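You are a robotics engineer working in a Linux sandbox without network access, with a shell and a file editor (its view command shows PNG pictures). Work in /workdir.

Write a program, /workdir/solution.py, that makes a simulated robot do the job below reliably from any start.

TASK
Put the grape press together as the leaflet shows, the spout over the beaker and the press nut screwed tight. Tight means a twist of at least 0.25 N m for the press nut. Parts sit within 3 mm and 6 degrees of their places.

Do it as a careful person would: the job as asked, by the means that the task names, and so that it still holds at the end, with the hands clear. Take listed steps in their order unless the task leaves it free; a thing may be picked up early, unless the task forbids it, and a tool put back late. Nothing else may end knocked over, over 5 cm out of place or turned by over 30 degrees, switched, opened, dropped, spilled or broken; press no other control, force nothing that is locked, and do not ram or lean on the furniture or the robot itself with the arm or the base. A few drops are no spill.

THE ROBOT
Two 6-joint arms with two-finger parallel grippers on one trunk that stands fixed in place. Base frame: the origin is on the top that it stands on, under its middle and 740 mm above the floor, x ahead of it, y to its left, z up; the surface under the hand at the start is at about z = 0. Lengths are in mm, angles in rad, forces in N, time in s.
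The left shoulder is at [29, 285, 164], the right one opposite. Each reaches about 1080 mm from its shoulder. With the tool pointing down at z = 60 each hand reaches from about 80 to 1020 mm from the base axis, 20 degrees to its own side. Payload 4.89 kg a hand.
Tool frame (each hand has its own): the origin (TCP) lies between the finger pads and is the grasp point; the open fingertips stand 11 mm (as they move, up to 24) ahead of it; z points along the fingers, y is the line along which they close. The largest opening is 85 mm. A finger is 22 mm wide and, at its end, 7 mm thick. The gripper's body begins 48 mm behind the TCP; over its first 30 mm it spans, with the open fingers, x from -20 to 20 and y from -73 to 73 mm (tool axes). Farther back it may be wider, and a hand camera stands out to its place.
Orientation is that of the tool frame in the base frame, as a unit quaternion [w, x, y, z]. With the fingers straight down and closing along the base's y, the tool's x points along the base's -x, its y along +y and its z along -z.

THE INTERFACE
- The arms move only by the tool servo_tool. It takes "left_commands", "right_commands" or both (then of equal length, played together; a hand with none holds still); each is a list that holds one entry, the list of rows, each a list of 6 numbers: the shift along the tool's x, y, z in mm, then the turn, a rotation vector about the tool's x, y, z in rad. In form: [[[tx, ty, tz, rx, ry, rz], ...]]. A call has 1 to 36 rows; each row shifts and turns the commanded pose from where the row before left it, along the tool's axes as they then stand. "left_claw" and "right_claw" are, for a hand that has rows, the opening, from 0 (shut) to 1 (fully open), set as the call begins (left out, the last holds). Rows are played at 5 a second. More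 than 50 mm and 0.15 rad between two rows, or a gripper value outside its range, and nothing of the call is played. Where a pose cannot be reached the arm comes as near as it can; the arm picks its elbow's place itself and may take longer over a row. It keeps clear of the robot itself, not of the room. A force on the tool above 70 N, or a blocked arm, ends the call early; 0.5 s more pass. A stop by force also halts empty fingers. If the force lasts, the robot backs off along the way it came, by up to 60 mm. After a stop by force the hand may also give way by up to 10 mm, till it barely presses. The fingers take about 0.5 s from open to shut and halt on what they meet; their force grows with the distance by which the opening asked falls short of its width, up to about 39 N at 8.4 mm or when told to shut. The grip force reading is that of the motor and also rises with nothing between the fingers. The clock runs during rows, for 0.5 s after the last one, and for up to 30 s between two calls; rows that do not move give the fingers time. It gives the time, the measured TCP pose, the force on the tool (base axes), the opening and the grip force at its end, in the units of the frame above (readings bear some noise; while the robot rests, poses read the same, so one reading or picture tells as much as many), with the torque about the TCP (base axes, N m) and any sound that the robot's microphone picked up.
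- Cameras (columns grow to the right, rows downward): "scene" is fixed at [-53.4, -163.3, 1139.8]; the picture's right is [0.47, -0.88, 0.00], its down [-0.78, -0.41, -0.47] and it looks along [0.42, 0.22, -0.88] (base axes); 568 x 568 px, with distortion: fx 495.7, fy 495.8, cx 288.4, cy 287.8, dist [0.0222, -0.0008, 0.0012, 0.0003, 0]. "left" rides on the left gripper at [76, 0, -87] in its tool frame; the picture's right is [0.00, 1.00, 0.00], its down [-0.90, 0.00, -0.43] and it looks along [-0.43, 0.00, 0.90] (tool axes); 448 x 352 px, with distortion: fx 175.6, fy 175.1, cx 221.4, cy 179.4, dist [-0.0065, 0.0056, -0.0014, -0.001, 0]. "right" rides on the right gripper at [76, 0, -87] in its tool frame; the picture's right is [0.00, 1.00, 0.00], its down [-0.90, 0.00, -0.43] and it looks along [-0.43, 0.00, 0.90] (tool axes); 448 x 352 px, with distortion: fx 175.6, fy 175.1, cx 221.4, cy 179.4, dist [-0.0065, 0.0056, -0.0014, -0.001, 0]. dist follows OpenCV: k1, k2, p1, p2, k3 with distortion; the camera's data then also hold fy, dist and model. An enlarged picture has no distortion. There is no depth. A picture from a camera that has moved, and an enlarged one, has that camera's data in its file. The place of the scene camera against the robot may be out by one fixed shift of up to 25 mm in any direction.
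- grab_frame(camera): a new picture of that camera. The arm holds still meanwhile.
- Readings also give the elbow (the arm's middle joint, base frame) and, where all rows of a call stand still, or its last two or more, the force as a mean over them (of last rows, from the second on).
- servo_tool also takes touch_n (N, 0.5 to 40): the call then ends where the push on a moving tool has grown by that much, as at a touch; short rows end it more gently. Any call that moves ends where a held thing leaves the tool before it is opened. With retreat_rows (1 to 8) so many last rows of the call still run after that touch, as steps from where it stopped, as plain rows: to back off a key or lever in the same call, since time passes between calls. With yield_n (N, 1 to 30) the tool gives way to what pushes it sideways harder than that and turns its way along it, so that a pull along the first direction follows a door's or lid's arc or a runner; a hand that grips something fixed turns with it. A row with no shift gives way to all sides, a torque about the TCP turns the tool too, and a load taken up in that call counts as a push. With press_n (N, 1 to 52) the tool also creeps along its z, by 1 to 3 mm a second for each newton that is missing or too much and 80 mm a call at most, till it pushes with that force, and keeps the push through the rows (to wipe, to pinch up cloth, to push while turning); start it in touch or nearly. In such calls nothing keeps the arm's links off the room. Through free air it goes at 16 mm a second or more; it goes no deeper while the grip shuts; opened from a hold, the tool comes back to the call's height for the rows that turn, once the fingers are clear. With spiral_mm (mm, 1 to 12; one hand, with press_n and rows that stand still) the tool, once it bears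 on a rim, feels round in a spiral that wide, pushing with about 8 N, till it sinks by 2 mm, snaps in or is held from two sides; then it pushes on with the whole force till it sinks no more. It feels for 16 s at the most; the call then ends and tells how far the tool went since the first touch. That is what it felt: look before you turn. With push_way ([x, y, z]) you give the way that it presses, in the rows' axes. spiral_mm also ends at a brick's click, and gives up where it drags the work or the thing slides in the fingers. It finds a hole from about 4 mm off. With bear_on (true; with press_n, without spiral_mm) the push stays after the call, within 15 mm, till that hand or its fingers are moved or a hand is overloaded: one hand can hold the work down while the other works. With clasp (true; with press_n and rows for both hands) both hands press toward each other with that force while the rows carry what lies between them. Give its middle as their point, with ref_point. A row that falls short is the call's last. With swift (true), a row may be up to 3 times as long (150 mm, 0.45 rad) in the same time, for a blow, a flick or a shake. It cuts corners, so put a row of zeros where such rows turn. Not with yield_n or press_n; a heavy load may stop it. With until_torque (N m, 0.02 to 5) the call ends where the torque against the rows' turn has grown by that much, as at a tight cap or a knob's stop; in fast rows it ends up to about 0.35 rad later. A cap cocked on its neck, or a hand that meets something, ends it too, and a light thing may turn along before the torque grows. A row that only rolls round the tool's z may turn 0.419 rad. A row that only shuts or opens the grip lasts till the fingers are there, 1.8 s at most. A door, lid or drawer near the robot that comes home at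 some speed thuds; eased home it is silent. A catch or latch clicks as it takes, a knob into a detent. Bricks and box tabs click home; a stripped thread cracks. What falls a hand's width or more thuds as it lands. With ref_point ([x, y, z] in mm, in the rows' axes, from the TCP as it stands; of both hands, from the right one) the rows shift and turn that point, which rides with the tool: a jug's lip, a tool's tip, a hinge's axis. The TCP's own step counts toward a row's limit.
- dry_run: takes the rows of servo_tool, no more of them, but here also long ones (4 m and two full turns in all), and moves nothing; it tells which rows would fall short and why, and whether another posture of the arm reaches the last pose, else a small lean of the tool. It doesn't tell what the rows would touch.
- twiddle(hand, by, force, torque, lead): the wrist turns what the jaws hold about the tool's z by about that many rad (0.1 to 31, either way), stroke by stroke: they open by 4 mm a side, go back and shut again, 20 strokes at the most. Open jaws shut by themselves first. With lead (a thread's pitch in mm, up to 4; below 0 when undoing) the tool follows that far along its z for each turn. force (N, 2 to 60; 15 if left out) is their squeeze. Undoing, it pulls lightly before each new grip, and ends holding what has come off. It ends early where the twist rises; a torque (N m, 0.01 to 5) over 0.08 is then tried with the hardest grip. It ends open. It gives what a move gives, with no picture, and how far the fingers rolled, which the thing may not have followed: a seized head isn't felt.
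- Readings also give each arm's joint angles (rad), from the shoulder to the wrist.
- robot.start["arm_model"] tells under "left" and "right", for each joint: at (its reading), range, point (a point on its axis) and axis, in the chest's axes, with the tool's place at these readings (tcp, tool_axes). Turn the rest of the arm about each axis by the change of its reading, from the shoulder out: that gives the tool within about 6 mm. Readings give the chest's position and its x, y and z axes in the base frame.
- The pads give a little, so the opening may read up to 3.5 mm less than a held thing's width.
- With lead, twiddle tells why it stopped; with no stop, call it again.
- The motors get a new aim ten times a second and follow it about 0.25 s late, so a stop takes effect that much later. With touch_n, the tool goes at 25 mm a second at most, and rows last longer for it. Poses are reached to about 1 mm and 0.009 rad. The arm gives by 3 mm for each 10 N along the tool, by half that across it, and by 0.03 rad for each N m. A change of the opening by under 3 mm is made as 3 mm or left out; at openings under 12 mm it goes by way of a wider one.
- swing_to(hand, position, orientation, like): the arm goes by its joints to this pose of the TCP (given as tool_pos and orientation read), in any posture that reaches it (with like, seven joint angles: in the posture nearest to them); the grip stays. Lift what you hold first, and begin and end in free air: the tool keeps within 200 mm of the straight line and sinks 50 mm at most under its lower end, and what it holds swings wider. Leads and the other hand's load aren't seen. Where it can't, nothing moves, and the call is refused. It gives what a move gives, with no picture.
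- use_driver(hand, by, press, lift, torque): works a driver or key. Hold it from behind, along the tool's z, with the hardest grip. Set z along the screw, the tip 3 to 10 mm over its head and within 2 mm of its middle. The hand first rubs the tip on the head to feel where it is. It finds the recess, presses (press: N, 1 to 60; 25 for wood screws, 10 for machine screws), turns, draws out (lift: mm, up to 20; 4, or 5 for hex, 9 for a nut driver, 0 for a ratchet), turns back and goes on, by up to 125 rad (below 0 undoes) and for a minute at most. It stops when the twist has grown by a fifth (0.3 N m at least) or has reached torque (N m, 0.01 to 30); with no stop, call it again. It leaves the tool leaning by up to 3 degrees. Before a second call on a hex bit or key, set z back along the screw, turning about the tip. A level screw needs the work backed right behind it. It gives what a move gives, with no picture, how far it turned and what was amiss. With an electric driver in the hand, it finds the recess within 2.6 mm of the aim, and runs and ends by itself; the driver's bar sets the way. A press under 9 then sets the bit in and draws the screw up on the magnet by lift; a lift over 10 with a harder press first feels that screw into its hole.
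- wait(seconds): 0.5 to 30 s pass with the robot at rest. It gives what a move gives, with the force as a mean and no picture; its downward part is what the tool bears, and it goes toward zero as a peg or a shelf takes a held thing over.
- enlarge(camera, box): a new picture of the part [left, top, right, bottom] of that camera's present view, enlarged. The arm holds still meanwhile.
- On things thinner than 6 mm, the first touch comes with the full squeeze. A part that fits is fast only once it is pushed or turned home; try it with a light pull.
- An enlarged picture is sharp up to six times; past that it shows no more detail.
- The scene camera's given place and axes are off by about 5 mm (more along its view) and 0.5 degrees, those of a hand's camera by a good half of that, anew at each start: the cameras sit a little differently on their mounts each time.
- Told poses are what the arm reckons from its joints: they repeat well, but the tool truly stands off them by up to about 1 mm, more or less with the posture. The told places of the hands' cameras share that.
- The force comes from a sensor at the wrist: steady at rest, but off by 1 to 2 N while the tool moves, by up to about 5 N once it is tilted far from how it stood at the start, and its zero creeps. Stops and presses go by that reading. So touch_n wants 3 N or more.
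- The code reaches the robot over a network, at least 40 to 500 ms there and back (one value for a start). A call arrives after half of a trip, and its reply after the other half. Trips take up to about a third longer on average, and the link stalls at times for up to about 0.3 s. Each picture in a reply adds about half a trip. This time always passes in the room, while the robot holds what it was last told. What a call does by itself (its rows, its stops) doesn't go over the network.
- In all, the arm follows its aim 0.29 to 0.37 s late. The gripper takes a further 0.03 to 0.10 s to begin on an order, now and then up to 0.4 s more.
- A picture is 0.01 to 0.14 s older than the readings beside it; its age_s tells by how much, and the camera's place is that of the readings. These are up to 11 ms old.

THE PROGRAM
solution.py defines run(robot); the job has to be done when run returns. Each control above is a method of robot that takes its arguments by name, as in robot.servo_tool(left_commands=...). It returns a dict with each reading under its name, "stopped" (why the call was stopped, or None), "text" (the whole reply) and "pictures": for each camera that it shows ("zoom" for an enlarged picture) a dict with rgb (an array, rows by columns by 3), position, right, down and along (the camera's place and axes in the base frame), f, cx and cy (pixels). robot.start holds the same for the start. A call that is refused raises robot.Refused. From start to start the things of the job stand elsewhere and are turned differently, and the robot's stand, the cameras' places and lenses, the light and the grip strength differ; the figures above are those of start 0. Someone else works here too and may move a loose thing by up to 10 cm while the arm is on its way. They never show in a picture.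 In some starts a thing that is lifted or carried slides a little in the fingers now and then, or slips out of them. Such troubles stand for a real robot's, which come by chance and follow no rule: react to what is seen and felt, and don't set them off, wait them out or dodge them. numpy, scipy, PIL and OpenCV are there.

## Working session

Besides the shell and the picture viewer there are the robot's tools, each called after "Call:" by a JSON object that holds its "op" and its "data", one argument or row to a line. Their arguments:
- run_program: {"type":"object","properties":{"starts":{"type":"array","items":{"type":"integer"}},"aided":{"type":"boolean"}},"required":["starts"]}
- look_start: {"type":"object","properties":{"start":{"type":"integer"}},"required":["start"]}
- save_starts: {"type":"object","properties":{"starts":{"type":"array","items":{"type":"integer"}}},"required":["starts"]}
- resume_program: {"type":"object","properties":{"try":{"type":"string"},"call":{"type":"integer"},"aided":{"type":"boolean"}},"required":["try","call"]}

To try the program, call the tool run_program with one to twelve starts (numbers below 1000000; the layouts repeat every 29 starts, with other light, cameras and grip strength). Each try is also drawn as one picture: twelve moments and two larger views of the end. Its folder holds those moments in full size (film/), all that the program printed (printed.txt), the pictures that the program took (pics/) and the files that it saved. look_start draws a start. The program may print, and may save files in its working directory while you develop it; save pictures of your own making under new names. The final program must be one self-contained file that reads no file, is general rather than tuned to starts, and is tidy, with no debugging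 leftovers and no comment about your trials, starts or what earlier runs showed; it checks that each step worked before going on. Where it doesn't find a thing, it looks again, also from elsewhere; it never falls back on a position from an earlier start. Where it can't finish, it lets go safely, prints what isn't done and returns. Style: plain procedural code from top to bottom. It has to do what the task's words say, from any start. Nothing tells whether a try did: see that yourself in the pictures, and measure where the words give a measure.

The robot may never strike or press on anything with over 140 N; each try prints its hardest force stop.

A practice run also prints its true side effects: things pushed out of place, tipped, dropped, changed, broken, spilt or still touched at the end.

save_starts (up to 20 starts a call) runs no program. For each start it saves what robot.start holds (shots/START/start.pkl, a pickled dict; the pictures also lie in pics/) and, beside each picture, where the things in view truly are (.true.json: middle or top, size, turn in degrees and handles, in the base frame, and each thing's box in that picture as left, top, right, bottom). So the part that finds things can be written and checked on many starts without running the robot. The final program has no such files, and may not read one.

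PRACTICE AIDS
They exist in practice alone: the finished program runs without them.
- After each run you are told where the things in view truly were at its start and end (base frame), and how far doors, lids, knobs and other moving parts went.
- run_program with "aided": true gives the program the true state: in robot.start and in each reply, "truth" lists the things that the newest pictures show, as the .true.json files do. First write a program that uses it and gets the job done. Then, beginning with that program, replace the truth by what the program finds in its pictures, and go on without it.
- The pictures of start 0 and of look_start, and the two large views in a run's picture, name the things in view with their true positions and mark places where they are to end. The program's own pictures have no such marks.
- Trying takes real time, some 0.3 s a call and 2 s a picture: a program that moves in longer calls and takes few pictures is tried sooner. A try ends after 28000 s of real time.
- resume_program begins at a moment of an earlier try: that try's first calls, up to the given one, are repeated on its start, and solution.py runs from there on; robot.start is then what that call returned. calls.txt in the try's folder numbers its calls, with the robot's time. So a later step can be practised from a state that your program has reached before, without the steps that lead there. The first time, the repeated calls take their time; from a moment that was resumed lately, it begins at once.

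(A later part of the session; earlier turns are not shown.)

```bash
cd /workdir && python3 build.py dev 99 runs/041_start112 19 && cat src/e_job.py | sed -n 1,340p
```

```text
[1062 t1715] === STEP 19 
# ---------------------------------------------------------------- gripping

def grips(point, width, reach, leans=(0.0,), spins=(0,), cants=(0.0,), cost=0.0):
    """Grips at a point of a part, with its width there and how far the pads reach past the point.

    The tool leans about the line along which it closes, is canted across that, and spins about the part's axis.
    """
    return [{"grip": turn(z=np.radians(spin)) @ shift(*point) @ turn(x=cant) @ turn(y=lean) @ DOWN
             @ shift(z=reach - fingertip(width)), "width": width, "reach": reach, "cost": cost}
            for lean in leans for spin in spins for cant in cants]


def both_ways(*angles):
    return [way * angle for angle in angles for way in (1, -1)]


def corner_grips(width, spin, depth, cost):
    """Grips on a lying stave, with which a corner of the pads comes this far past its middle."""
    return [each for z in (82, 65, 45, 20) for lean in both_ways(0.5, 0.7, 0.85, 1.0, 1.25, 1.57)
            for each in grips((np.sign(lean) * (11 * np.cos(lean) - depth), 0, z - 11 * abs(np.sin(lean))),
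                              width, 0, (lean,), (spin,), cost=cost)]


# The grips that take a part to its seat. The pan is not gripped near its spout.
GRIPS = {
    "beaker": grips((0, 0, 46), 52, 26, (0, *both_ways(0.3, 0.6, 1.1))),
    "pan": [each for y in (78, -78) for each in grips((0, y, 25), 3.3, 17.5, spins=range(0, 360, 36))
            if each["grip"][0, 3] < 60],
    "strainer": grips((0, 0, 17), 24, 7.7, (-0.7, 0.96)),
    "stave": grips((0, 0, 100), 9, 11),
    "hoop": [each for y in (55, -55) for each in grips((0, y, 18), 18, 11, (0.5, 0.65, 0.8, -0.5))],
    "plate": grips((0, 0, 55), 32, 12),
    "block": grips((0, 0, 22), 50, 14, (0, *both_ways(0.25, 0.45))),
    "washer": grips((0, 0, 5), 40, 4.4) + [each for way in (1, -1)
                                           for each in grips((-4 * way, 0, 5), 40, 3, (0.3 * way, 0.55 * way))],
    "nut": grips((0, 0, 24), 30, 14, (0, *both_ways(0.45, 0.9)), (0, 25, -25)),
}

# Grips that only serve to bring an awkwardly lying part to a better place.
STOPGAPS = {
    "beaker": grips((0, 0, 25), 52, 8, both_ways(0.5, 0.9, 1.3)),
    "pan": [],
    "strainer": grips((0, 0, 17), 24, 9, (0, *both_ways(0.35))),
    "stave": grips((0, 0, 100), 9, 11, (0, *both_ways(0.3))) + grips((0, 0, 100), 26, 12, (0, *both_ways(0.3)), (90,))
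    + corner_grips(26, 90, 3, 1.0) + corner_grips(26, 90, 9, 0.3)
    + corner_grips(9, 0, -6, 1.5) + corner_grips(9, 0, 6, 0.3),
    "hoop": [each for y in (55, -55) for each in grips((0, y, 18), 18, 11, (0, 0.25, -0.25, 1.0, -0.8))],
    "plate": grips((0, 0, 55), 32, 16, both_ways(0.4, 0.8)) + grips((0, 0, 40), 32, 8, both_ways(1.3, 1.57)),
    "block": grips((0, 0, 22), 50, 12, both_ways(0.65, 0.85, 1.05)) + grips((0, 0, 11), 50, 6, both_ways(1.2, 1.57)),
    "washer": [each for way in (1, -1) for each in grips((-4 * way, 0, 5), 40, 2, (0.8 * way,))]
    + grips((0, 0, 2.5), 40, 4, both_ways(1.1, 1.35, 1.57)),
    "nut": [each for x in (32, -32) for each in grips((x, 0, 21), 10, 11, (0, *both_ways(0.4)))
            + grips((x, 0, 15.6), 10, 4, (0, *both_ways(0.3)), cants=both_ways(0.6, 0.95, 1.2, 2.85))]
    + grips((0, 0, 12), 24, -5, (0, *both_ways(0.3)), cants=both_ways(1.45, 1.57, 1.7), cost=1)
    + grips((0, 0, 12), 24, 4, (0, *both_ways(0.5)), cants=both_ways(1.57)),
}


def way_up(tool):
    """The way that leads up between the pads."""
    return unit([0, 0, 1] - tool[2, 1] * tool[:3, 1])


def count_alike(pose, others):
    return sum(apart(pose, other) < 25 and angle_between(pose, other) < 0.33 for other in others)


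def slant_of(tool):
    return np.pi - tilt_of(tool)


def reach_cost(hand, tool):
    return length(place_of(tool) - STATE["shoulder"][hand]) / 300


def cost_of(hand, tool, held, maps):
    """How awkward a pose of the tool is: 0 with plenty of room, 20 and more where it would hit something."""
    if slant_of(tool) > 1.27 or (effort := strain(hand, tool)) > MOST_STRAIN:
        return 20.0
    points = hand_points(hand, tool, held)
    where = cells(points)
    beyond = points[points[:, 2] < UNKNOWN_TOP, 0].max(initial=0.0) - max(tool[0, 3] + 25, WORK_DEPTH)
    return (sum(cost for heights, cost in maps if (points[:, 2] < heights[where]).any()) + 3 * effort
            + max(0.0, beyond) / 40 + abs(roll_of(hand, tool)) / 10 + 2 * count_alike(tool, STATE["tried"]))


def spare_seats(name, pose, grip, heights):
    """Poses in which a part may be set aside on a mat with a grip, each with a cost.

    It goes upright, or so nearly upright that it settles on its foot, or else on its side. The nut's bar stays level.
    """
    seats, axis = [], unit(np.cross(grip[:3, 2], (0, 0, -1)) + 0.001 * grip[:3, 1])
    axis = np.sign(axis) * [1, 0, 0] if name == "nut" else axis
    tilts = [(0.0, 0.0), (1.57, 4.7) if name == "stave" else (0.35, 1.0)]
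    tilts += [(min(tilt_of(pose), 2.0), 10.0)] * (name != "stave" and tilt_of(pose) > 1)
    for tilt, cost in tilts:
        lying = turn(*tilt * axis)
        lying = shift(*-middle_of(name, lying)[:2], -moved(lying, BODIES[name])[:, 2].min()) @ lying
        for (room, spot), angle in itertools.product(STATE["clear"]["left"] + STATE["clear"]["right"], AROUND[::2]):
            seat = spot @ turn(z=np.radians(angle)) @ lying
            if heights[cells(moved(seat, BODIES[name][::7]))].max() < MAT_TOP + 3:
                seats.append((cost + 60 / room + apart(spot, pose) / 400, seat))
    return seats


def moves_for(hand, name, pose, seat):
    """The ways for a hand to take a part, each with its cost and with the seats that suit it best.

    They lead to the part's seat on the stand or, if seat is None, to a spare one.
    """
    press, things, direct = fitted_parts(STATE["stand"][hand]), loose_things((name, pose)), seat is not None
    heights = height_map(press + things)
    taking = margin_maps(heights, ground_map(moved(pose, BODIES[name])[:, 2].min()))
    putting = margin_maps(height_map(things) if direct and name != "beaker" else heights, MAT_TOP)
    poses = [pose] + [end_for_end(name, pose)] * (name in REVERSIBLE)
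    poses = [each @ turn(z=np.radians(angle)) for each in poses for angle in SAME_TURNS.get(name, AROUND)]
    moves = []
    for way in GRIPS[name] if direct else STOPGAPS[name]:
        grip, fingers = way["grip"], finger_points(way["width"] + LEEWAY[name][0])
        takes = [(cost, each) for each in poses if (cost := cost_of(hand, each @ grip, fingers, taking)) < 20]
        if not takes:
            continue
        if direct:
            ends = [(0.0, STATE["stand"][hand] @ seat @ turn(z=np.radians(angle)))
                    for angle in SEAT_TURNS.get(name, AROUND)]
        else:
            ends = spare_seats(name, pose, grip, heights)
        ends = [(cost + cost_of(hand, end @ grip, fingers, putting) + 2 * slant_of(end @ grip), end)
                for cost, end in ends]
        seats = []
        for cost, end in sorted(ends, key=lambda each: each[0]):
            if cost >= 20 or len(seats) == 3:
                break
            if all(angle_between(end, other) + apart(end, other) / 100 > 0.6 for _, other in seats):
                seats.append((cost, end))
        for cost, lying in takes if seats else []:
            cost += way["cost"] + seats[0][0] + reach_cost(hand, lying @ grip)
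            cost += 0 if direct else 4 + slant_of(lying @ grip) ** 2
            moves.append({**way, "cost": cost, "hand": hand, "name": name, "pose": lying, "direct": direct,
                          "seats": [end for _, end in seats]})
    return moves


def pushing_poses(point, way):
    """Poses of the tool, upright and leaning, in which the shut fingertips push along a way against a low point."""
    poses, leans = [], [(0.0, 0.0), *[each for lean in both_ways(0.3, 0.6) for each in ((lean, 0.0), (0.0, lean))]]
    for spin, lean in itertools.product(np.arctan2(way[1], way[0]) + np.arange(4) * np.pi / 2, leans):
        pose = turn(z=spin) @ turn(*lean) @ DOWN
        tips = moved(pose, finger_points(0))
        lowest = tips[tips[:, 2] < tips[:, 2].min() + 0.1].mean(0)
        ahead = ((tips[tips[:, 2] < lowest[2] + 5.5] - lowest) @ way).max()
        poses.append(shift(*point - lowest - ahead * way) @ pose)
    return poses


def pushes_for(hand, pose):
    """The ways for a hand to push a flat stave with shut fingers to where there is room to grip it."""
    def overlap(away):
        core = moved(away @ pose, BODIES["stave"] * [0.6, 1, 0.94] + [0, 0, 3])
        return np.mean(heights[cells(core)] > middle[2])

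    middle, along = middle_of("stave", pose), unit(pose[:3, 2] * [1, 1, 0])
    heights = height_map(fitted_parts(STATE["stand"][hand]) + loose_things(("stave", pose)))
    heights = np.maximum(heights, np.where(ground_map(0.0) > middle[2], MAT_TOP, -100.0).astype(np.float32))
    maps, moves = margin_maps(heights, middle[2] - STAVE_SIZE[1] / 2), []
    shut, spread = finger_points(0), finger_points(STAVE_SIZE[0] + LEEWAY["stave"][0])
    # The fingertips go by touch, so they need no margin and may enter a narrow gap.
    shut[shut[:, 2] > 0, :2] *= 0.7
    grips_after = [end @ way["grip"] for way in corner_grips(26, 90, 3, 0.0)[:6]
                   for end in (np.eye(4), end_for_end("stave", np.eye(4)))]
    for half in both_ways(along * STAVE_SIZE[2] / 2, np.cross(along, (0, 0, STAVE_SIZE[0] / 2))):
        tools = pushing_poses(middle - half - [0, 0, 2], unit(half))
        efforts = [cost_of(hand, shift(*-RUN_UP * unit(half)) @ tool, shut, maps) for tool in tools]
        for distance in range(20, 261, 20):
            away = shift(*distance * unit(half))
            x, y, _ = moved(away, middle)
            if overlap(away) > overlap(np.eye(4)) + 0.01 or x > WORK_DEPTH + 130 or abs(y) > max(400, abs(middle[1])):
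                break
            efforts = [max(effort, cost_of(hand, away @ tool, shut, maps)) for effort, tool in zip(efforts, tools)]
            after = min(cost_of(taker, away @ pose @ grip, spread, maps) for taker in HANDS for grip in grips_after)
            moves += [{"cost": 12 + effort + after + slant_of(tool) + distance / 100 + reach_cost(hand, tool),
                       "hand": hand, "name": "stave", "pose": pose, "grip": inverse(pose) @ tool, "width": 0,
                       "direct": False, "seats": [away @ pose]}
                      for effort, tool in zip(efforts, tools) if max(effort, after) < 20]
    return moves


def nudges_for(hand, name, pose):
    """The ways for a hand to push a round part with shut fingers out of a tight spot, to where it has more room."""
    def overlap(away):
        core = moved(away, middle + 0.7 * (body - middle))
        return np.mean(solid[cells(core)] > core[:, 2])

    stand, body, middle = STATE["stand"][hand], moved(pose, BODIES[name]), middle_of(name, pose)
    things, floor = fitted_parts(stand) + loose_things((name, pose)), max(0.0, body[:, 2].min())
    heights, ground, shut, moves = height_map(things), ground_map(floor), finger_points(0), []
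    solid = np.maximum(heights, ground)
    before, later = margin_maps(height_map(things + [(name, pose)]), ground), margin_maps(heights, ground)
    room = MAP_CELL * cv2.distanceTransform((heights < middle[2] + 10).astype(np.uint8), cv2.DIST_L2, 3)
    for angle, level in itertools.product(heading_of(stand) + np.radians(AROUND), (floor + 3, middle[2])):
        way = np.array([np.cos(angle), np.sin(angle), 0.0])
        point = np.r_[(middle - ((middle - body) @ way).max() * way)[:2], level]
        tools = pushing_poses(point, way)
        efforts = [cost_of(hand, shift(*-RUN_UP * way) @ tool, shut, before) for tool in tools]
        for distance in range(20, 161, 20):
            away = shift(*distance * way)
            x, y, _ = end = moved(away, middle)
            if overlap(away) > overlap(np.eye(4)) + 0.02 or not MAST_REACH + 50 < x < max(WORK_DEPTH, middle[0]):
                break
            efforts = [max(effort, cost_of(hand, away @ tool, shut, later)) if effort < 20 else effort
                       for effort, tool in zip(efforts, tools)]
            gain = min(room[cells(end[None])][0], 120) - room[cells(middle[None])][0]
            moves += [{"cost": 40 + effort - gain / 10 + slant_of(tool) + reach_cost(hand, tool), "hand": hand,
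                       "name": name, "pose": pose, "grip": inverse(pose) @ tool, "width": 0, "direct": False,
                       "seats": [away @ pose]}
                      for effort, tool in zip(efforts, tools) if effort < 20 and gain > 10 and abs(y) < 400]
    return moves


def moves_in_order(name, poses, seat):
    """Yields the ways to take a part that lies in one of these poses, the best first.

    Stopgaps are only worked out where no easy way serves, and nudges where there is no grip at all.
    """
    awkward = []
    for pose in [] if seat is None else poses:
        moves = [move for hand in HANDS for move in moves_for(hand, name, pose, seat)]
        moves.sort(key=lambda move: move["cost"])
        yield from [move for move in moves if move["cost"] < 8]
        awkward += [move for move in moves if move["cost"] >= 8]
    if name == "stave" and awkward:
        poses = [pose for pose in poses if abs(pose[2, 2]) < 0.98]
    for pose, hand in itertools.product(poses, HANDS):
        awkward += moves_for(hand, name, pose, None)
        if name == "stave" and abs(pose[2, 1]) > 0.93:
            awkward += pushes_for(hand, pose)
    yield from sorted(awkward, key=lambda move: move["cost"])
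    if name != "stave":
        nudges = [move for hand in HANDS for move in nudges_for(hand, name, poses[0])]
        yield from sorted(nudges, key=lambda move: move["cost"])


def plan_move(name, poses, seat):
    """The best of all ways to take a part that a dry run finds in reach, with the seat that it leads to."""
    refused = {hand: [] for hand in HANDS}
    for move in moves_in_order(name, poses, seat):
        hand, grip, tool = move["hand"], move["grip"], move["pose"] @ move["grip"]
        if len(refused[hand]) < 60 and not count_alike(tool, refused[hand]):
            park(other_hand(hand))
            way = route(hand, tool_pose(hand), shift(*HOVER * way_up(tool)) @ tool)
            way += [shift(-5, y, -3) @ tool for y in (-5, 5)]
            for end in move["seats"] if in_reach(hand, way) else []:
                put, room = end @ grip, 18 if name == "stave" else 6
                about = [shift(x, y, 35) @ put for x, y in ((-room, room), (room, 0), (-room, -room))]
                if in_reach(hand, way + route(hand, tool, put, (name, inverse(grip))) + about):
                    STATE["tried"] += [tool, put]
                    return {**move, "seat": end}
            refused[hand].append(tool)
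    raise RuntimeError("neither hand can take it")


def draw_clear(hand, name, pose):
    """Draws a held part out from under the pan or the collar at an arm's foot; gives its new pose."""
    points = moved(pose, BODIES[name])
    eaves = [(shoulder, COLLAR_RADIUS) for shoulder in STATE["shoulder"].values()]
    eaves += [(place_of(STATE["stand"][hand]), PAN_RADIUS)] * bool(points[:, 2].min() < PLATFORM_TOP - 15)
    up = pose[:3, 2] if name != "stave" and tilt_of(pose) < 0.7 else np.array([0.0, 0.0, 1.0])
    for centre, radius in eaves:
        under = radius + 6 - np.linalg.norm((points - centre)[:, :2], axis=1).min()
        if under > 0:
            out = (middle_of(name, pose) - centre) * [1, 1, 0]
            raised, drawn = shift(*2 * up), shift(*under * unit(out - (out @ up) * up))
            go(hand, raised @ tool_pose(hand), drawn @ raised @ tool_pose(hand), step=3.0)
            return drawn @ pose
    return pose


def forget(name, pose):
    """Strikes a part from the things that lie about."""
    STATE["loose"] = [part for part in STATE["loose"] if not same_thing(part[1:], (name, pose))]
    for staves in ("staves", "strays"):
        STATE[staves] = [stave for stave in STATE[staves] if not same_thing(("stave", stave), (name, pose))]


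def push(move):
    """Sets the shut fingertips down behind a part, and pushes it along clear of the ground."""
    hand, tool, end = move["hand"], move["pose"] @ move["grip"], move["seat"] @ move["grip"]
    start = shift(*RUN_UP * unit(place_of(tool) - place_of(end))) @ tool
    travel(hand, shift(z=HOVER) @ start, opening=0.0)
    settle(hand, shift(z=15) @ start)
    touched = feel(hand, shift(z=-6) @ start, 2.0, 4.0)
    above = tool_pose(hand)[2, 3] - start[2, 3] + 2.5 if touched else 0.0
    if above > 4.5:
        raise RuntimeError(f"the fingers found no room behind the {move['name']}")
    go(hand, shift(z=above) @ start)
    forget(move["name"], move["pose"])
    feel(hand, shift(z=above) @ end, 5.0, 12.0)
    go(hand, shift(z=25) @ start @ inverse(tool) @ tool_pose(hand), step=8.0)


def pick_up(move):
    """Takes a part and lifts it clear."""
    hand, name, pose, grip, width, reach = (move[key] for key in ("hand", "name", "pose", "grip", "width", "reach"))
    opening, up = width + LEEWAY[name][0], way_up(pose @ grip)
    travel(hand, shift(*HOVER * up) @ pose @ grip, opening=opening)
    standing = name == "stave" and tilt_of(pose) < 0.2
    radius, half = SIZES[name][0], SIZES[name][1] / 2
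    height, extent = (80, radius) if standing else (half, max(radius, half))
    view = look(hand, moved(pose, (0, 0, height)), min(extent, 85) + 20)
    loose = (3, 3, 0.3, 0.01, 0.01, 0.01) if name == "stave" else (3, 3, 0.7, 0.01, 0.01, 0.02)
    pose, score = best_fit(name, [pose], [view], 4, loose, [("bars", STATE["rack"])])
    if score < 0.3:
        raise RuntimeError(f"the {name} is no longer where it was")
    settle(hand, shift(*(max(reach, 9) + 10) * up) @ pose @ grip)
    if feel(hand, pose @ grip, 4.0, 5.0):
        if apart(tool_pose(hand), pose @ grip) > max(4, reach / 2):
            raise RuntimeError(f"the fingers met something beside the {name}")
        # The fingertips come forward as they shut.
        go(hand, shift(*(fingertip(width) - fingertip(opening) + 0.5) * up) @ tool_pose(hand))
        grip = inverse(pose) @ tool_pose(hand)
    set_opening(hand, 0.0)
    if not max(width - 5, 1.5) < opening_of(hand) < width + 3:
        raise RuntimeError(f"the fingers missed the {name}")
    forget(name, pose)
    STATE["load"], STATE["taken"] = (name, inverse(grip)), pose
    STATE["taken"] = draw_clear(hand, name, pose)
    go(hand, shift(*25 * up) @ tool_pose(hand), step=8.0)


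def in_hand(hand):
    """Measures the part between the fingers, where it may have slid. Gives its pose in the tool frame, and the view."""
    (name, held), tool = STATE["load"], tool_pose(hand)
    radius, half = SIZES[name][0], SIZES[name][1] / 2
    view = look(hand, moved(tool @ held, (0, 0, half)), min(np.hypot(radius, half), 85) + 12)
    down, by_rim = -tool[2, :3], name in ("pan", "hoop")
    sags, loose = [np.zeros(3)], (2, 1, 2, 0.03, 0.1, 0.03)
    if by_rim:
        sags = [angle * unit(np.cross(place_of(held), down)) for angle in np.arange(0, 0.21, 0.05)]
        loose = (2, 2, 4, 0.1, 0.1, 0.03)
    if name == "stave" and held[2, 2] < -0.99:
```

```bash
cd /workdir && sed -n 341,665p src/e_job.py; cat src/z_dev.py
```

```text
        loose = (2, 0.3, 2, 0.004, 0.1, 0.002)

    def fit(slides, asides, swings):
        guesses = [turned_about(shift(*(slide * down + [aside, 0, 0])) @ held, (0, 0, 18), sag + [0, swing, 0])
                   for slide, aside, swing, sag in itertools.product(slides, asides, swings, sags)]
        return best_fit(name, guesses, [{**view, "tool": np.eye(4)}], 0, loose)

    pose, score = fit((0, 3, 6), (0, -2, 2), (0,))
    if score < 0.7:
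        wide_pose, wide_score = fit((0, 4, 8), (0, -4, 4), np.arange(-0.5, 0.51, 0.1))
        if wide_score > max(score + 0.08, 0.55):
            pose, score = wide_pose, wide_score
    if score < 0.42:
        raise RuntimeError(f"the {name} is not seen in the fingers")
    if name != "stave" and (length(pose[:3, 2] - held[:3, 2]) > 0.25 or (not by_rim and apart(pose, held) > 10)):
        raise RuntimeError(f"the {name} has turned or slid in the fingers")
    return pose, view


# ---------------------------------------------------------------- putting in place

def socket_seat(hand, seat, view, stave):
    """A stave's seat corrected by a new sight of the pan, which has some play on the stand."""
    others = fitted_parts(STATE["stand"][hand])
    _, known = others.pop([name for name, _ in others].index("pan"))
    guesses, loose = [known @ turn(z=angle) for angle in (0, -0.02, 0.02)], (0.5, 0.5, 0.2, 0.001, 0.001, 0.02)
    pose, score = best_fit("pan", guesses, [view], 0, loose, others + [("stave", stave)])
    return pose @ inverse(known) @ seat if score > 0.4 else seat


def lower(hand, seat, entry):
    """Brings the held part down to its seat; entry is the height above that at which it meets its guide."""
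    def height():
        return tool_pose(hand)[2, 3] - seated[2, 3]

    name, held = STATE["load"]
    goal, slack = entry - 12 if entry > 20 else 0.0, 6.5 if name in ("hoop", "washer") else 2.5
    hover = shift(z=entry + 12 + (25 if name in ("pan", "hoop") else 0))
    if name == "stave":
        # Outside of the ring, the stave's foot is not hidden by its neighbours.
        hover = shift(*15 * unit((seat - STATE["stand"][hand])[:2, 3])) @ hover
    for _ in range(3):
        travel(hand, hover @ seat @ inverse(held))
        pose, view = in_hand(hand)
        if view["tool"][2, 2] < -0.95 and not stand_is_there(hand, [(name, view["tool"] @ pose)]):
            raise RuntimeError("the stand has moved")
        seated = (socket_seat(hand, seat, view, view["tool"] @ pose) if name == "stave" else seat) @ inverse(pose)
        # The plate has to drop its last bit, as the palm would meet the spindle.
        lowest = max(0.0, PALM_LIMIT - seated[2, 3]) if name == "plate" else 0.0
        settle(hand, shift(z=entry + 4) @ seated)
        feel(hand, shift(z=goal - 3) @ seated, 2.0, 5.0)
        if height() > goal + slack:
            play(hand, [STILL], press_n=8, spiral_mm=4, push_way=[float(way) for way in -tool_pose(hand)[2, :3]])
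            seated = shift(z=-height()) @ tool_pose(hand)
        if goal + slack > height() > lowest + 6:
            feel(hand, shift(z=lowest or 5) @ seated, 10.0, 10.0)
        if goal and not lowest and height() < 8:
            feel(hand, shift(z=-4) @ seated, 1.5, 4.0)
        if height() < lowest + slack:
            return
        if feel(hand, shift(z=entry + 12 - height()) @ tool_pose(hand), 5.0, 10.0):
            STATE["load"] = None
            break
    raise RuntimeError(f"the {name} would not go on")


def set_down(hand, pose):
    """Lowers the held part toward a pose until it is felt to rest."""
    tool = pose @ inverse(STATE["load"][1])
    travel(hand, shift(z=40) @ tool)
    settle(hand, shift(z=22) @ tool)
    feel(hand, shift(z=-6) @ tool, 2.5, 4.0)


def let_go(hand, name):
    if STATE["load"]:
        STATE["load"], STATE["released"] = None, place_of(tool_pose(hand))
    if STATE["reply"][hand + "_gripper_force"] > 5:
        set_opening(hand, opening_of(hand) + LEEWAY[name][1])
    tool = shift(*30 * way_up(tool_pose(hand))) @ tool_pose(hand)
    go(hand, tool, step=8.0)
    if tool[2, 3] < VIEW_HEIGHT + 30:
        play(hand, rows_through(hand, [shift(z=max(VIEW_HEIGHT - tool[2, 3], 10)) @ tool], 40.0) + [STILL])


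def make_move(move, entry=0.0):
    if move["direct"]:
        pick_up(move)
        lower(move["hand"], move["seat"], entry)
    elif move["width"]:
        pick_up(move)
        set_down(move["hand"], move["seat"])
    else:
        push(move)
    if move["name"] == "stave" and not move["direct"]:
        STATE["strays"].append(move["seat"])
    let_go(move["hand"], move["name"])


def recover(hand, name):
    """After a trouble: puts a part that is still held back where it was taken, and raises the hand."""
    try:
        if STATE["load"]:
            set_opening(hand, 0.0)
            if opening_of(hand) > 1.5:
                set_down(hand, STATE["taken"])
    except TROUBLES as trouble:
        print(f"{name}: {trouble}")
    try:
        let_go(hand, name)
    except TROUBLES as trouble:
        print(f"{name}: {trouble}")


def look_at_seat(hand, name, seat, slant=0.3):
    """Measures from two sides what is on a part's seat. Gives the pose that fits best, and its support.

    Both poses are in the stand's frame.
    """
    middle, radius = moved(seat, (0, 0, SIZES[name][1] * 0.7)), min(SIZES[name][0], 95) + 15
    views = [look_down_on(hand, moved(STATE["stand"][hand], middle), radius, slant=slant)]
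    if not stand_is_there(hand):
        measure_stand()
        views = [look_down_on(hand, moved(STATE["stand"][hand], middle), radius, slant=slant)]
    stand = STATE["stand"][hand]
    views.append(look_down_on(hand, moved(stand, middle), radius, views, slant=slant))
    others = fitted_parts(stand)
    if name == "stave":
        guesses = [stand @ seat @ turn(x, y) for x in (0, 0.025, -0.025, 0.05, -0.05) for y in (0, 0.02, -0.02)]
        pose, score = best_fit(name, guesses, views, 0, (0.9, 0.9, 2, 0.003, 0.003, 0.02), others, keep=4)
    else:
        turns = {"nut": range(0, 180, 6), "pan": range(-18, 18, 3)}.get(name, [0])
        guesses, loose = [stand @ seat @ turn(z=np.radians(angle)) for angle in turns], (2, 2, 3, 0.03, 0.03, 0.05)
        pose, score = best_fit(name, guesses, views, 3, loose, others)
        if name == "pan":
            pose, score = best_fit(name, [red_way(views[0], pose, SOCKET_ANGLES, SPOUT)], views, 0, loose, others)
    return inverse(stand) @ pose, score


def sits(name, pose, seat):
    """Whether a part is on its seat. A stave is judged by its foot, as it has some play until the hoop is on."""
    if name == "stave":
        return apart(pose, seat) < 4 and angle_between(pose, seat) < np.radians(7)
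    middle = shift(z=SIZES[name][1] / 2)
    angle = angle_between(pose, seat) if name == "pan" else tilt_of(inverse(seat) @ pose)
    return apart(pose @ middle, seat @ middle) < 2.8 and angle < np.radians(5)


def seat_of(name, number):
    """A part's seat in the stand's frame, and the height above it at which the part meets its guide."""
    if name == "beaker":
        return shift(RECESS_X, 0, RECESS_FLOOR), 5.0
    if name == "stave":
        pan = dict(STATE["fitted"])["pan"]
        socket = turn(z=heading_of(pan) + SOCKET_ANGLES[number]) @ shift(SOCKET_RADIUS, 0, SOCKET_FLOOR)
        return shift(*pan[:2, 3]) @ socket @ turn(z=np.pi / 2), 16.0
    height = SEAT_HEIGHTS[name] + number * SIZES[name][1]
    return shift(z=height) @ turn(z=np.pi), 15.0 if name == "hoop" else SPINDLE_TOP - height


def part_on_seat(hand, name, seat, felt):
    """The pose in the stand's frame of a part that is on or near its seat, or None. In doubt, it looks twice."""
    for slant in (0.3, 0.5):
        pose, score = look_at_seat(hand, name, seat, slant)
        there = score > (0.4 if felt or name == "stave" else 0.62)
        if (there and sits(name, pose, seat)) or (not felt and score < 0.3):
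            break
    return pose if there else None


def fit_part(name, number):
    """Finds a part, takes it, puts it on its seat and checks it there; tries anew if it is not there."""
    hand = "left" if name in ("beaker", "pan", "hoop", "washer", "nut") else "right"
    (seat, entry), felt, STATE["tried"] = seat_of(name, number), False, []
    for attempt in range(14):
        try:
            found = part_on_seat(hand, name, seat, felt) if attempt else None
            if found is not None and sits(name, found, seat):
                STATE["fitted"].append((name, found))
                return hand
            if found is not None:
                poses = [STATE["stand"][hand] @ found]
            else:
                poses = find_staves(attempt > 0) if name == "stave" else [find_part(name, hand)]
            move = plan_move(name, poses, seat)
            hand, felt = move["hand"], False
            make_move(move, entry)
            felt = move["direct"]
        except TROUBLES as trouble:
            print(f"{name}: {trouble}")
            felt = False
            recover(hand, name)
    raise RuntimeError(f"the {name} could not be put in its place")


# ---------------------------------------------------------------- screwing

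NUT_GRIP = GRIPS["nut"][0]["grip"]


def twist_on(hand):
    """The torque with which the hand turns something clockwise, seen from above."""
    return float(STATE["reply"][hand + "_moment"][2])


def turn_nut(hand, nut):
    """Grips the nut's hub and turns it by half turns, then in small steps, until the twist is there."""
    width, coming = GRIPS["nut"][0]["width"], LEEWAY["nut"][0]
    axis = place_of(STATE["stand"][hand])[:2]
    grips = [shift(*axis, nut[2, 3]) @ turn(z=heading_of(nut) + end) @ NUT_GRIP for end in (0, np.pi)]
    tool = min(grips, key=lambda grip: abs(roll_of(hand, grip) + 0.5))
    travel(hand, shift(z=20) @ tool, opening=width + coming)
    zero, near = twist_on(hand), False
    for _ in range(30):
        if feel(hand, tool, 10.0, 6.0):
            raise RuntimeError("the fingers met the nut's bar")
        set_opening(hand, 0.0)
        if abs(opening_of(hand) - width) > 4:
            raise RuntimeError("the fingers missed the nut")
        while (room := 1.6 - roll_of(hand, tool_pose(hand))) > 0.1:
            if near:
                play(hand, [[0, 0, 0, 0, 0, 0.08], STILL, STILL])
                if twist_on(hand) - zero > NUT_TWIST:
                    return
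                near = twist_on(hand) - zero > 0.12
            else:
                count = int(np.ceil(room / 0.27))
                stopped = play(hand, [[0, 0, 0, 0, 0, room / count]] * count, press_n=4, until_torque=0.15)
                near = stopped is not None or twist_on(hand) - zero > 0.12
        # Each new grip follows the nut down its thread.
        level = max(tool[2, 3] - NUT_PITCH / 2, NUT_TIGHT_HEIGHT + NUT_GRIP[2, 3])
        tool = tool_at(hand, (*axis, level), roll=roll_of(hand, tool_pose(hand)) - np.pi)
        back = [[0, 0, 0, 0, 0, -np.pi / 8]] * 8
        if play(hand, [STILL] * 3 + [[0, 0, -20, 0, 0, 0], STILL] + back, width + coming):
            raise RuntimeError("the hand could not turn back")
    raise RuntimeError("the nut does not get tight")


def tighten_nut(hand):
    """Screws the nut down on the washer, and checks that it has got there."""
    (_, nut), seat = STATE["fitted"].pop(), shift(z=NUT_TIGHT_HEIGHT)
    for _ in range(3):
        try:
            turn_nut(hand, STATE["stand"][hand] @ nut)
            tight = True
        except TROUBLES as trouble:
            print(f"nut: {trouble}")
            tight = False
        above = tool_pose(hand)[2, 3] - NUT_GRIP[2, 3] - NUT_TIGHT_HEIGHT
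        let_go(hand, "nut")
        nut, score = look_at_seat(hand, "nut", shift(z=np.clip(above - 3, 0, 12)) @ seat)
        if tight and score > 0.4 and sits("nut", nut, seat):
            return
    raise RuntimeError("the nut could not be screwed tight")


# ---------------------------------------------------------------- the job

def clear_beside_stand(hand):
    """Sets aside a part that lies on its side next to the stand, where the press would later leave no room to grip."""
    for _ in range(4):
        view, taker = survey_side(hand), hand
        press = press_bodies(hand, board=True)
        seen = [(name, *spots(LOOKS[name], view, press, 1)[0]) for name in LOOKS if name != "stand"]
        try:
            for name, score, rough in seen:
                if score > 0.5 and apart(rough, STATE["stand"][hand]) < 160:
                    pose, score = measure(hand, name, rough, TILTS[name])
                    if score > 0.55 and tilt_of(pose) > 1:
                        move = plan_move(name, [pose], None)
                        taker = move["hand"]
                        make_move(move)
            return
        except TROUBLES as trouble:
            print(f"{name}: {trouble}")
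            recover(taker, name)


def survey():
    """Finds the wall, the stand and the rack, calibrates both hand cameras, and makes room beside the stand."""
    STATE["wall"] = find_wall()
    measure_stand()
    note_colour_cast(overview("right", 370, -330))
    find_rack()
    STATE["released"] = place_of(STATE["rack"])
    for hand in HANDS[::-1]:
        clear_beside_stand(hand)


def do_step(name, number):
    if name == "stand":
        survey()
    elif name == "nut":
        tighten_nut(fit_part(name, number))
    else:
        fit_part(name, number)


def begin(robot):
    start = robot.start
    STATE.update(robot=robot, reply=start, lens=start["pictures"], mount={hand: np.zeros(6) for hand in HANDS},
                 cast={hand: np.zeros(2) for hand in HANDS}, clear={hand: [] for hand in HANDS}, mats={},
                 shoulder={}, wall=NEAREST_WALL, stand={}, fitted=[], loose=[], rack=None, staves=[], strays=[],
                 tried=[], load=None, taken=None, released=None)
    for hand in HANDS:
        STATE["shoulder"][hand] = np.add(start["arm_model"][hand]["point"][0], start["chest position"])


def run(robot):
    begin(robot)
    to_do = list(STEPS)
    try:
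        for hand in HANDS:
            go(hand, shift(z=max(0.0, 400 - tool_pose(hand)[2, 3])) @ tool_pose(hand))
        while to_do:
            do_step(*to_do[0])
            to_do.pop(0)
        print("The press is put together and its nut is tight.")
    except TROUBLES as trouble:
        print(f"Stopped: {trouble}. Not done: {', '.join(name for name, _ in to_do)}.")
    for hand in HANDS:
        try:
            park(hand)
        except TROUBLES as trouble:
            print(f"Not parked: {trouble}.")


# ================================================================ DEV ONLY
import pickle, time, traceback, glob, os
np.set_printoptions(precision=1, suppress=True, linewidth=200)
DEV = {"views": [], "fits": [], "calls": 0, "out": None}
def log(*a):
    _print(f"[{DEV['calls']} t{STATE['reply']['time_s']:.0f}]", *a, file=DEV["out"], flush=True)
def force_on(hand): return np.array(STATE["reply"][hand + "_wrist_force"], float)
def fmt(p): return f"{place_of(p)} rv{np.degrees(turn_of(p))}"
class Spy:
    def __init__(self, robot): self.r = robot; self.start = robot.start; self.Refused = robot.Refused
    def __getattr__(self, name):
        def f(**k):
            DEV["calls"] += 1
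            return getattr(self.r, name)(**k)
        return f
_make_view = make_view
def make_view(hand, picture, tool, opening):
    v = _make_view(hand, picture, tool, opening); v["id"] = len(DEV["views"])
    DEV["views"].append(dict(hand=hand, jpg=cv2.imencode(".png", picture["rgb"])[1], f=picture["f"], cx=picture["cx"], cy=picture["cy"], tool=tool, opening=opening))
    return v
_best_fit = best_fit
def best_fit(name, guesses, views, reach, loose, others=(), **k):
    pose, score = _best_fit(name, guesses, views, reach, loose, others, **k)
    inh = bool((views[0]["tool"] == np.eye(4)).all())
    DEV["fits"].append(dict(name=name, views=[v["id"] for v in views], pose=pose, score=score, others=list(others), inhand=inh, guess=guesses[0], mount=dict(STATE["mount"])))
    d = inverse(guesses[0]) @ pose
    log(f"fit#{len(DEV['fits'])-1} {name}{' inhand' if inh else ''} v{[v['id'] for v in views]} s{score:.2f} {place_of(pose)} tilt{np.degrees(tilt_of(pose)):.1f} d{fmt(d)}")
    return pose, score
_play = play
def play(hand, rows, opening=None, **o):
    s = _play(hand, rows, opening, **o); r = STATE["reply"]
    short = [k + ':' + str(v)[:90] for k, v in r.items() if "reach" in k or "sound" in k or "heard" in k or "micro" in k]
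    if s or (o and o != {"touch_n": 10.0}) or short or (opening is not None and len(rows) == 1) or rows[0][5] == 0.08:
        log(f"play {hand} n{len(rows)} op{opening} {o} -> {place_of(tool_pose(hand))} F{force_on(hand)} M{r[hand+'_moment']} w{opening_of(hand)} g{r[hand+'_gripper_force']}", (s or "")[:110], short or "")
    return s
_go = go
def go(hand, *poses, **k):
    start = tool_pose(hand)
    try: _go(hand, *poses, **k)
    except RuntimeError:
        log("GOFAIL from", fmt(start), "via", [place_of(p) for p in poses], "at", fmt(tool_pose(hand)), STATE["reply"][hand + "_joint angles"], STATE["reply"]["text"][:500].replace("\n", " | "))
        raise
_settle = settle
def settle(hand, pose):
    c = DEV["calls"]; _settle(hand, pose); log(f"settle n{DEV['calls']-c} {place_of(tool_pose(hand)) - place_of(pose)} {1000*turn_of(tool_pose(hand) @ inverse(pose))}")
_plan_move = plan_move
def plan_move(name, poses, seat):
    c = DEV["calls"]; t = time.process_time(); m = _plan_move(name, poses, seat); hand = m["hand"]; a = m["pose"] @ m["grip"]; b = m["seat"] @ m["grip"]
    log(f"plan {hand} {name} {'' if m['direct'] else 'STOPGAP w%d tilt%.1f ' % (m['width'], tilt_of(m['seat']))}c{m['cost']:.1f} dry{DEV['calls']-c} cpu{time.process_time()-t:.1f} at{place_of(a)} z{a[:3,2]} roll{roll_of(hand, a):.1f} strain{strain(hand, a):.1f} put{place_of(b)} z{b[:3,2]} roll{roll_of(hand, b):.1f}")
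    return m
_note = note_loose_parts
def note_loose_parts(hand, view):
    _note(hand, view); log("loose v%d" % view["id"], " ".join(f"{n[:3]}{s:.1f}({p[0,3]:.0f},{p[1,3]:.0f})" for s, n, p in STATE["loose"]))
_do_step = do_step
def do_step(name, number):
    if STEPS.index((name, number)) >= LAST: raise RuntimeError("last step of the test")
    pickle.dump({k: v for k, v in STATE.items() if k not in ("robot", "reply")}, open(f"state_{STEPS.index((name, number))}.pkl", "wb"))
    log(f"=== STEP {STEPS.index((name, number))} {name} {number}")
    r = _do_step(name, number)
    if name == "stand":
        log("wall", STATE["wall"], "rack", fmt(STATE["rack"]))
        for h in HANDS: log(h, fmt(STATE["stand"][h]), STATE["mount"][h] * [1, 1, 1, 1000, 1000, 1000])
    return r
_print = print
def print(*a):
    log("PRINT", *a); _print(*[str(x)[:110] for x in a])
_recover = recover
def recover(hand, name):
    log("RECOVER", hand, name, "load" if STATE["load"] else "", opening_of(hand), place_of(tool_pose(hand)), "from", place_of(STATE["taken"]) if STATE["load"] else None)
    _recover(hand, name)
_sightings = sightings
def sightings(name, hand):
    for hand, rough in _sightings(name, hand):
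        log("sight", name, hand, place_of(rough)); yield hand, rough
_stray_staves = stray_staves
def stray_staves(views, things):
    R = _stray_staves(views, things)
    DEV["fits"].append(dict(name="stave", views=[v["id"] for v in views], pose=R[0][1], score=R[0][0], others=[t for t in things if t[0] in ("stand", "pan", "stave", "bars")], things=things, inhand=False, mount=dict(STATE["mount"])))
    log(f"stray#{len(DEV['fits'])-1} v{[v['id'] for v in views]}", " ".join(f"{s:.2f}{middle_of('stave', p).round()}t{np.degrees(tilt_of(p)):.0f}" for s, p in R)); return R
_support = support
def support(name, pose, view, others=()):
    s = _support(name, pose, view, others); DEV.setdefault("sup", []).append(s); return s
_note_stray = note_stray
def note_stray(middle):
    ok = _note_stray(middle); p = STATE["strays"][-1] if ok else None
    log("stray_near", middle.round(), None if p is None else f"{middle_of('stave', p)} tilt{np.degrees(tilt_of(p)):.0f} wide{p[2,0]:.2f}", "".join(str(int(10 * s)) + " " * (i % 3 == 2) for i, s in enumerate(DEV["sup"][-12:]))); return ok
_take_stock = take_stock
def take_stock():
    v = len(DEV["views"]); _take_stock(); log("count", len(STATE["staves"]), "strays", len(STATE["strays"]), "fitted", [n for n, _ in STATE["fitted"]].count("stave"), "v", v)
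_travel = travel
def travel(hand, end, opening=None):
    load = STATE["load"]
    if load and DEV.get("drop"):
        DEV["drop"] = False
        rows = rows_through(hand, route(hand, tool_pose(hand), end, load), 40.0); k = int(DEV["rng"].integers(1, max(2, 0.6 * len(rows))))
        play(hand, rows[:k]); log("DROP", load[0], "row", k, "of", len(rows), place_of(tool_pose(hand)))
        play(hand, rows[k:k + 2] + [STILL], opening_of(hand) + 14)
        raise RuntimeError("dropped for a test")
    _travel(hand, end, opening)
_fit_part = fit_part
def fit_part(name, number):
    DEV.setdefault("rng", np.random.default_rng(int(STATE["lens"]["left"]["rgb"].sum()) + int(10 * STATE["stand"]["left"][0, 3]) + SEED))
    DEV["drop"] = DEV["rng"].random() < DROPS.get(name, 0)
    return _fit_part(name, number)
_run = run
def run(robot):
    global STEPS
    DEV["out"] = open("log.txt", "w"); t = time.time(); robot = Spy(robot)
    try:
        if RESUME:
            STATE.update(load=None, taken=None, tried=[], strays=[], mats={}, clear={h: [] for h in HANDS}, released=np.array([400., -150, 0])); STATE.update(pickle.loads(RESUME[1])); STATE.update(robot=robot, reply=robot.start)
            if EXP: exec(EXP, globals())
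            for name, number in STEPS[RESUME[0]:LAST]: do_step(name, number)
        else:
            _run(robot)
    except Exception:
        log(traceback.format_exc()[-700:]); _print("EXC", traceback.format_exc()[-200:])
    log("end; real", round(time.time() - t), "s")
    pickle.dump({k: DEV[k] for k in ("views", "fits")}, open("dev.pkl", "wb"))
```

Call:
{"op": "resume_program", "data": {
  "try": "041_start112",
  "call": 1083
}}

```text
start 112: the program ran to its end; ended at 2185 s after 198 calls; force stops 0; side effects: grape nut was dropped, not set down; grape plate was dropped, not set down; grape hoop was dropped, not set down; grape pan was dropped, not set down; grape strainer was dropped, not set down; picture: runs/046_start112/film.png
truly, at the start (base frame, mm): press stand middle [350.0, -30.0, 112.0], turned -90.0 degrees; juice pan middle [422.0, 317.0, 27.0], turned 7.0 degrees; top hoop middle [193.0, 316.0, 23.0], turned 81.0 degrees; enamel beaker middle [499.0, 143.0, 38.0], turned 114.0 degrees; thrust washer middle [245.0, 204.0, 25.0], turned -83.0 degrees; stave middle [440.0, -198.0, 64.0], turned -90.0 degrees; stave middle [440.0, -254.0, 64.0], turned -90.0 degrees; stave middle [440.0, -310.0, 64.0], turned -90.0 degrees; stave middle [440.0, -366.0, 64.0], turned -90.0 degrees; stave middle [440.0, -422.0, 64.0], turned -90.0 degrees; stave middle [495.0, -198.0, 64.0], turned -90.0 degrees; stave middle [495.0, -254.0, 64.0], turned -90.0 degrees; stave middle [495.0, -310.0, 64.0], turned -90.0 degrees; stave middle [495.0, -366.0, 64.0], turned -90.0 degrees; stave middle [495.0, -422.0, 64.0], turned -90.0 degrees; strainer disc middle [345.0, -225.0, 23.0], turned -90.0 degrees
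truly, at the end (base frame, mm): press stand middle [350.0, -30.0, 112.0], turned -90.0 degrees; juice pan middle [375.0, -30.0, 87.0], turned -91.0 degrees; top hoop middle [390.0, -30.0, 173.0], turned 119.0 degrees; enamel beaker middle [264.0, -30.0, 39.0], turned 125.0 degrees; thrust washer middle [390.0, -29.0, 201.0], turned -115.0 degrees; stave middle [348.0, 1.0, 129.0], turned -127.0 degrees; stave middle [374.0, 20.0, 129.0], turned -163.0 degrees; stave middle [406.0, 19.0, 129.0], turned -19.0 degrees; stave middle [432.0, 0.0, 129.0], turned -55.0 degrees; stave middle [442.0, -31.0, 129.0], turned 89.0 degrees; stave middle [431.0, -62.0, 129.0], turned -127.0 degrees; stave middle [405.0, -80.0, 129.0], turned -163.0 degrees; stave middle [372.0, -80.0, 129.0], turned -19.0 degrees; stave middle [347.0, -60.0, 129.0], turned -56.0 degrees; stave middle [337.0, -29.0, 129.0], turned 89.0 degrees; strainer disc middle [390.0, -30.0, 91.0], turned -98.0 degrees
```

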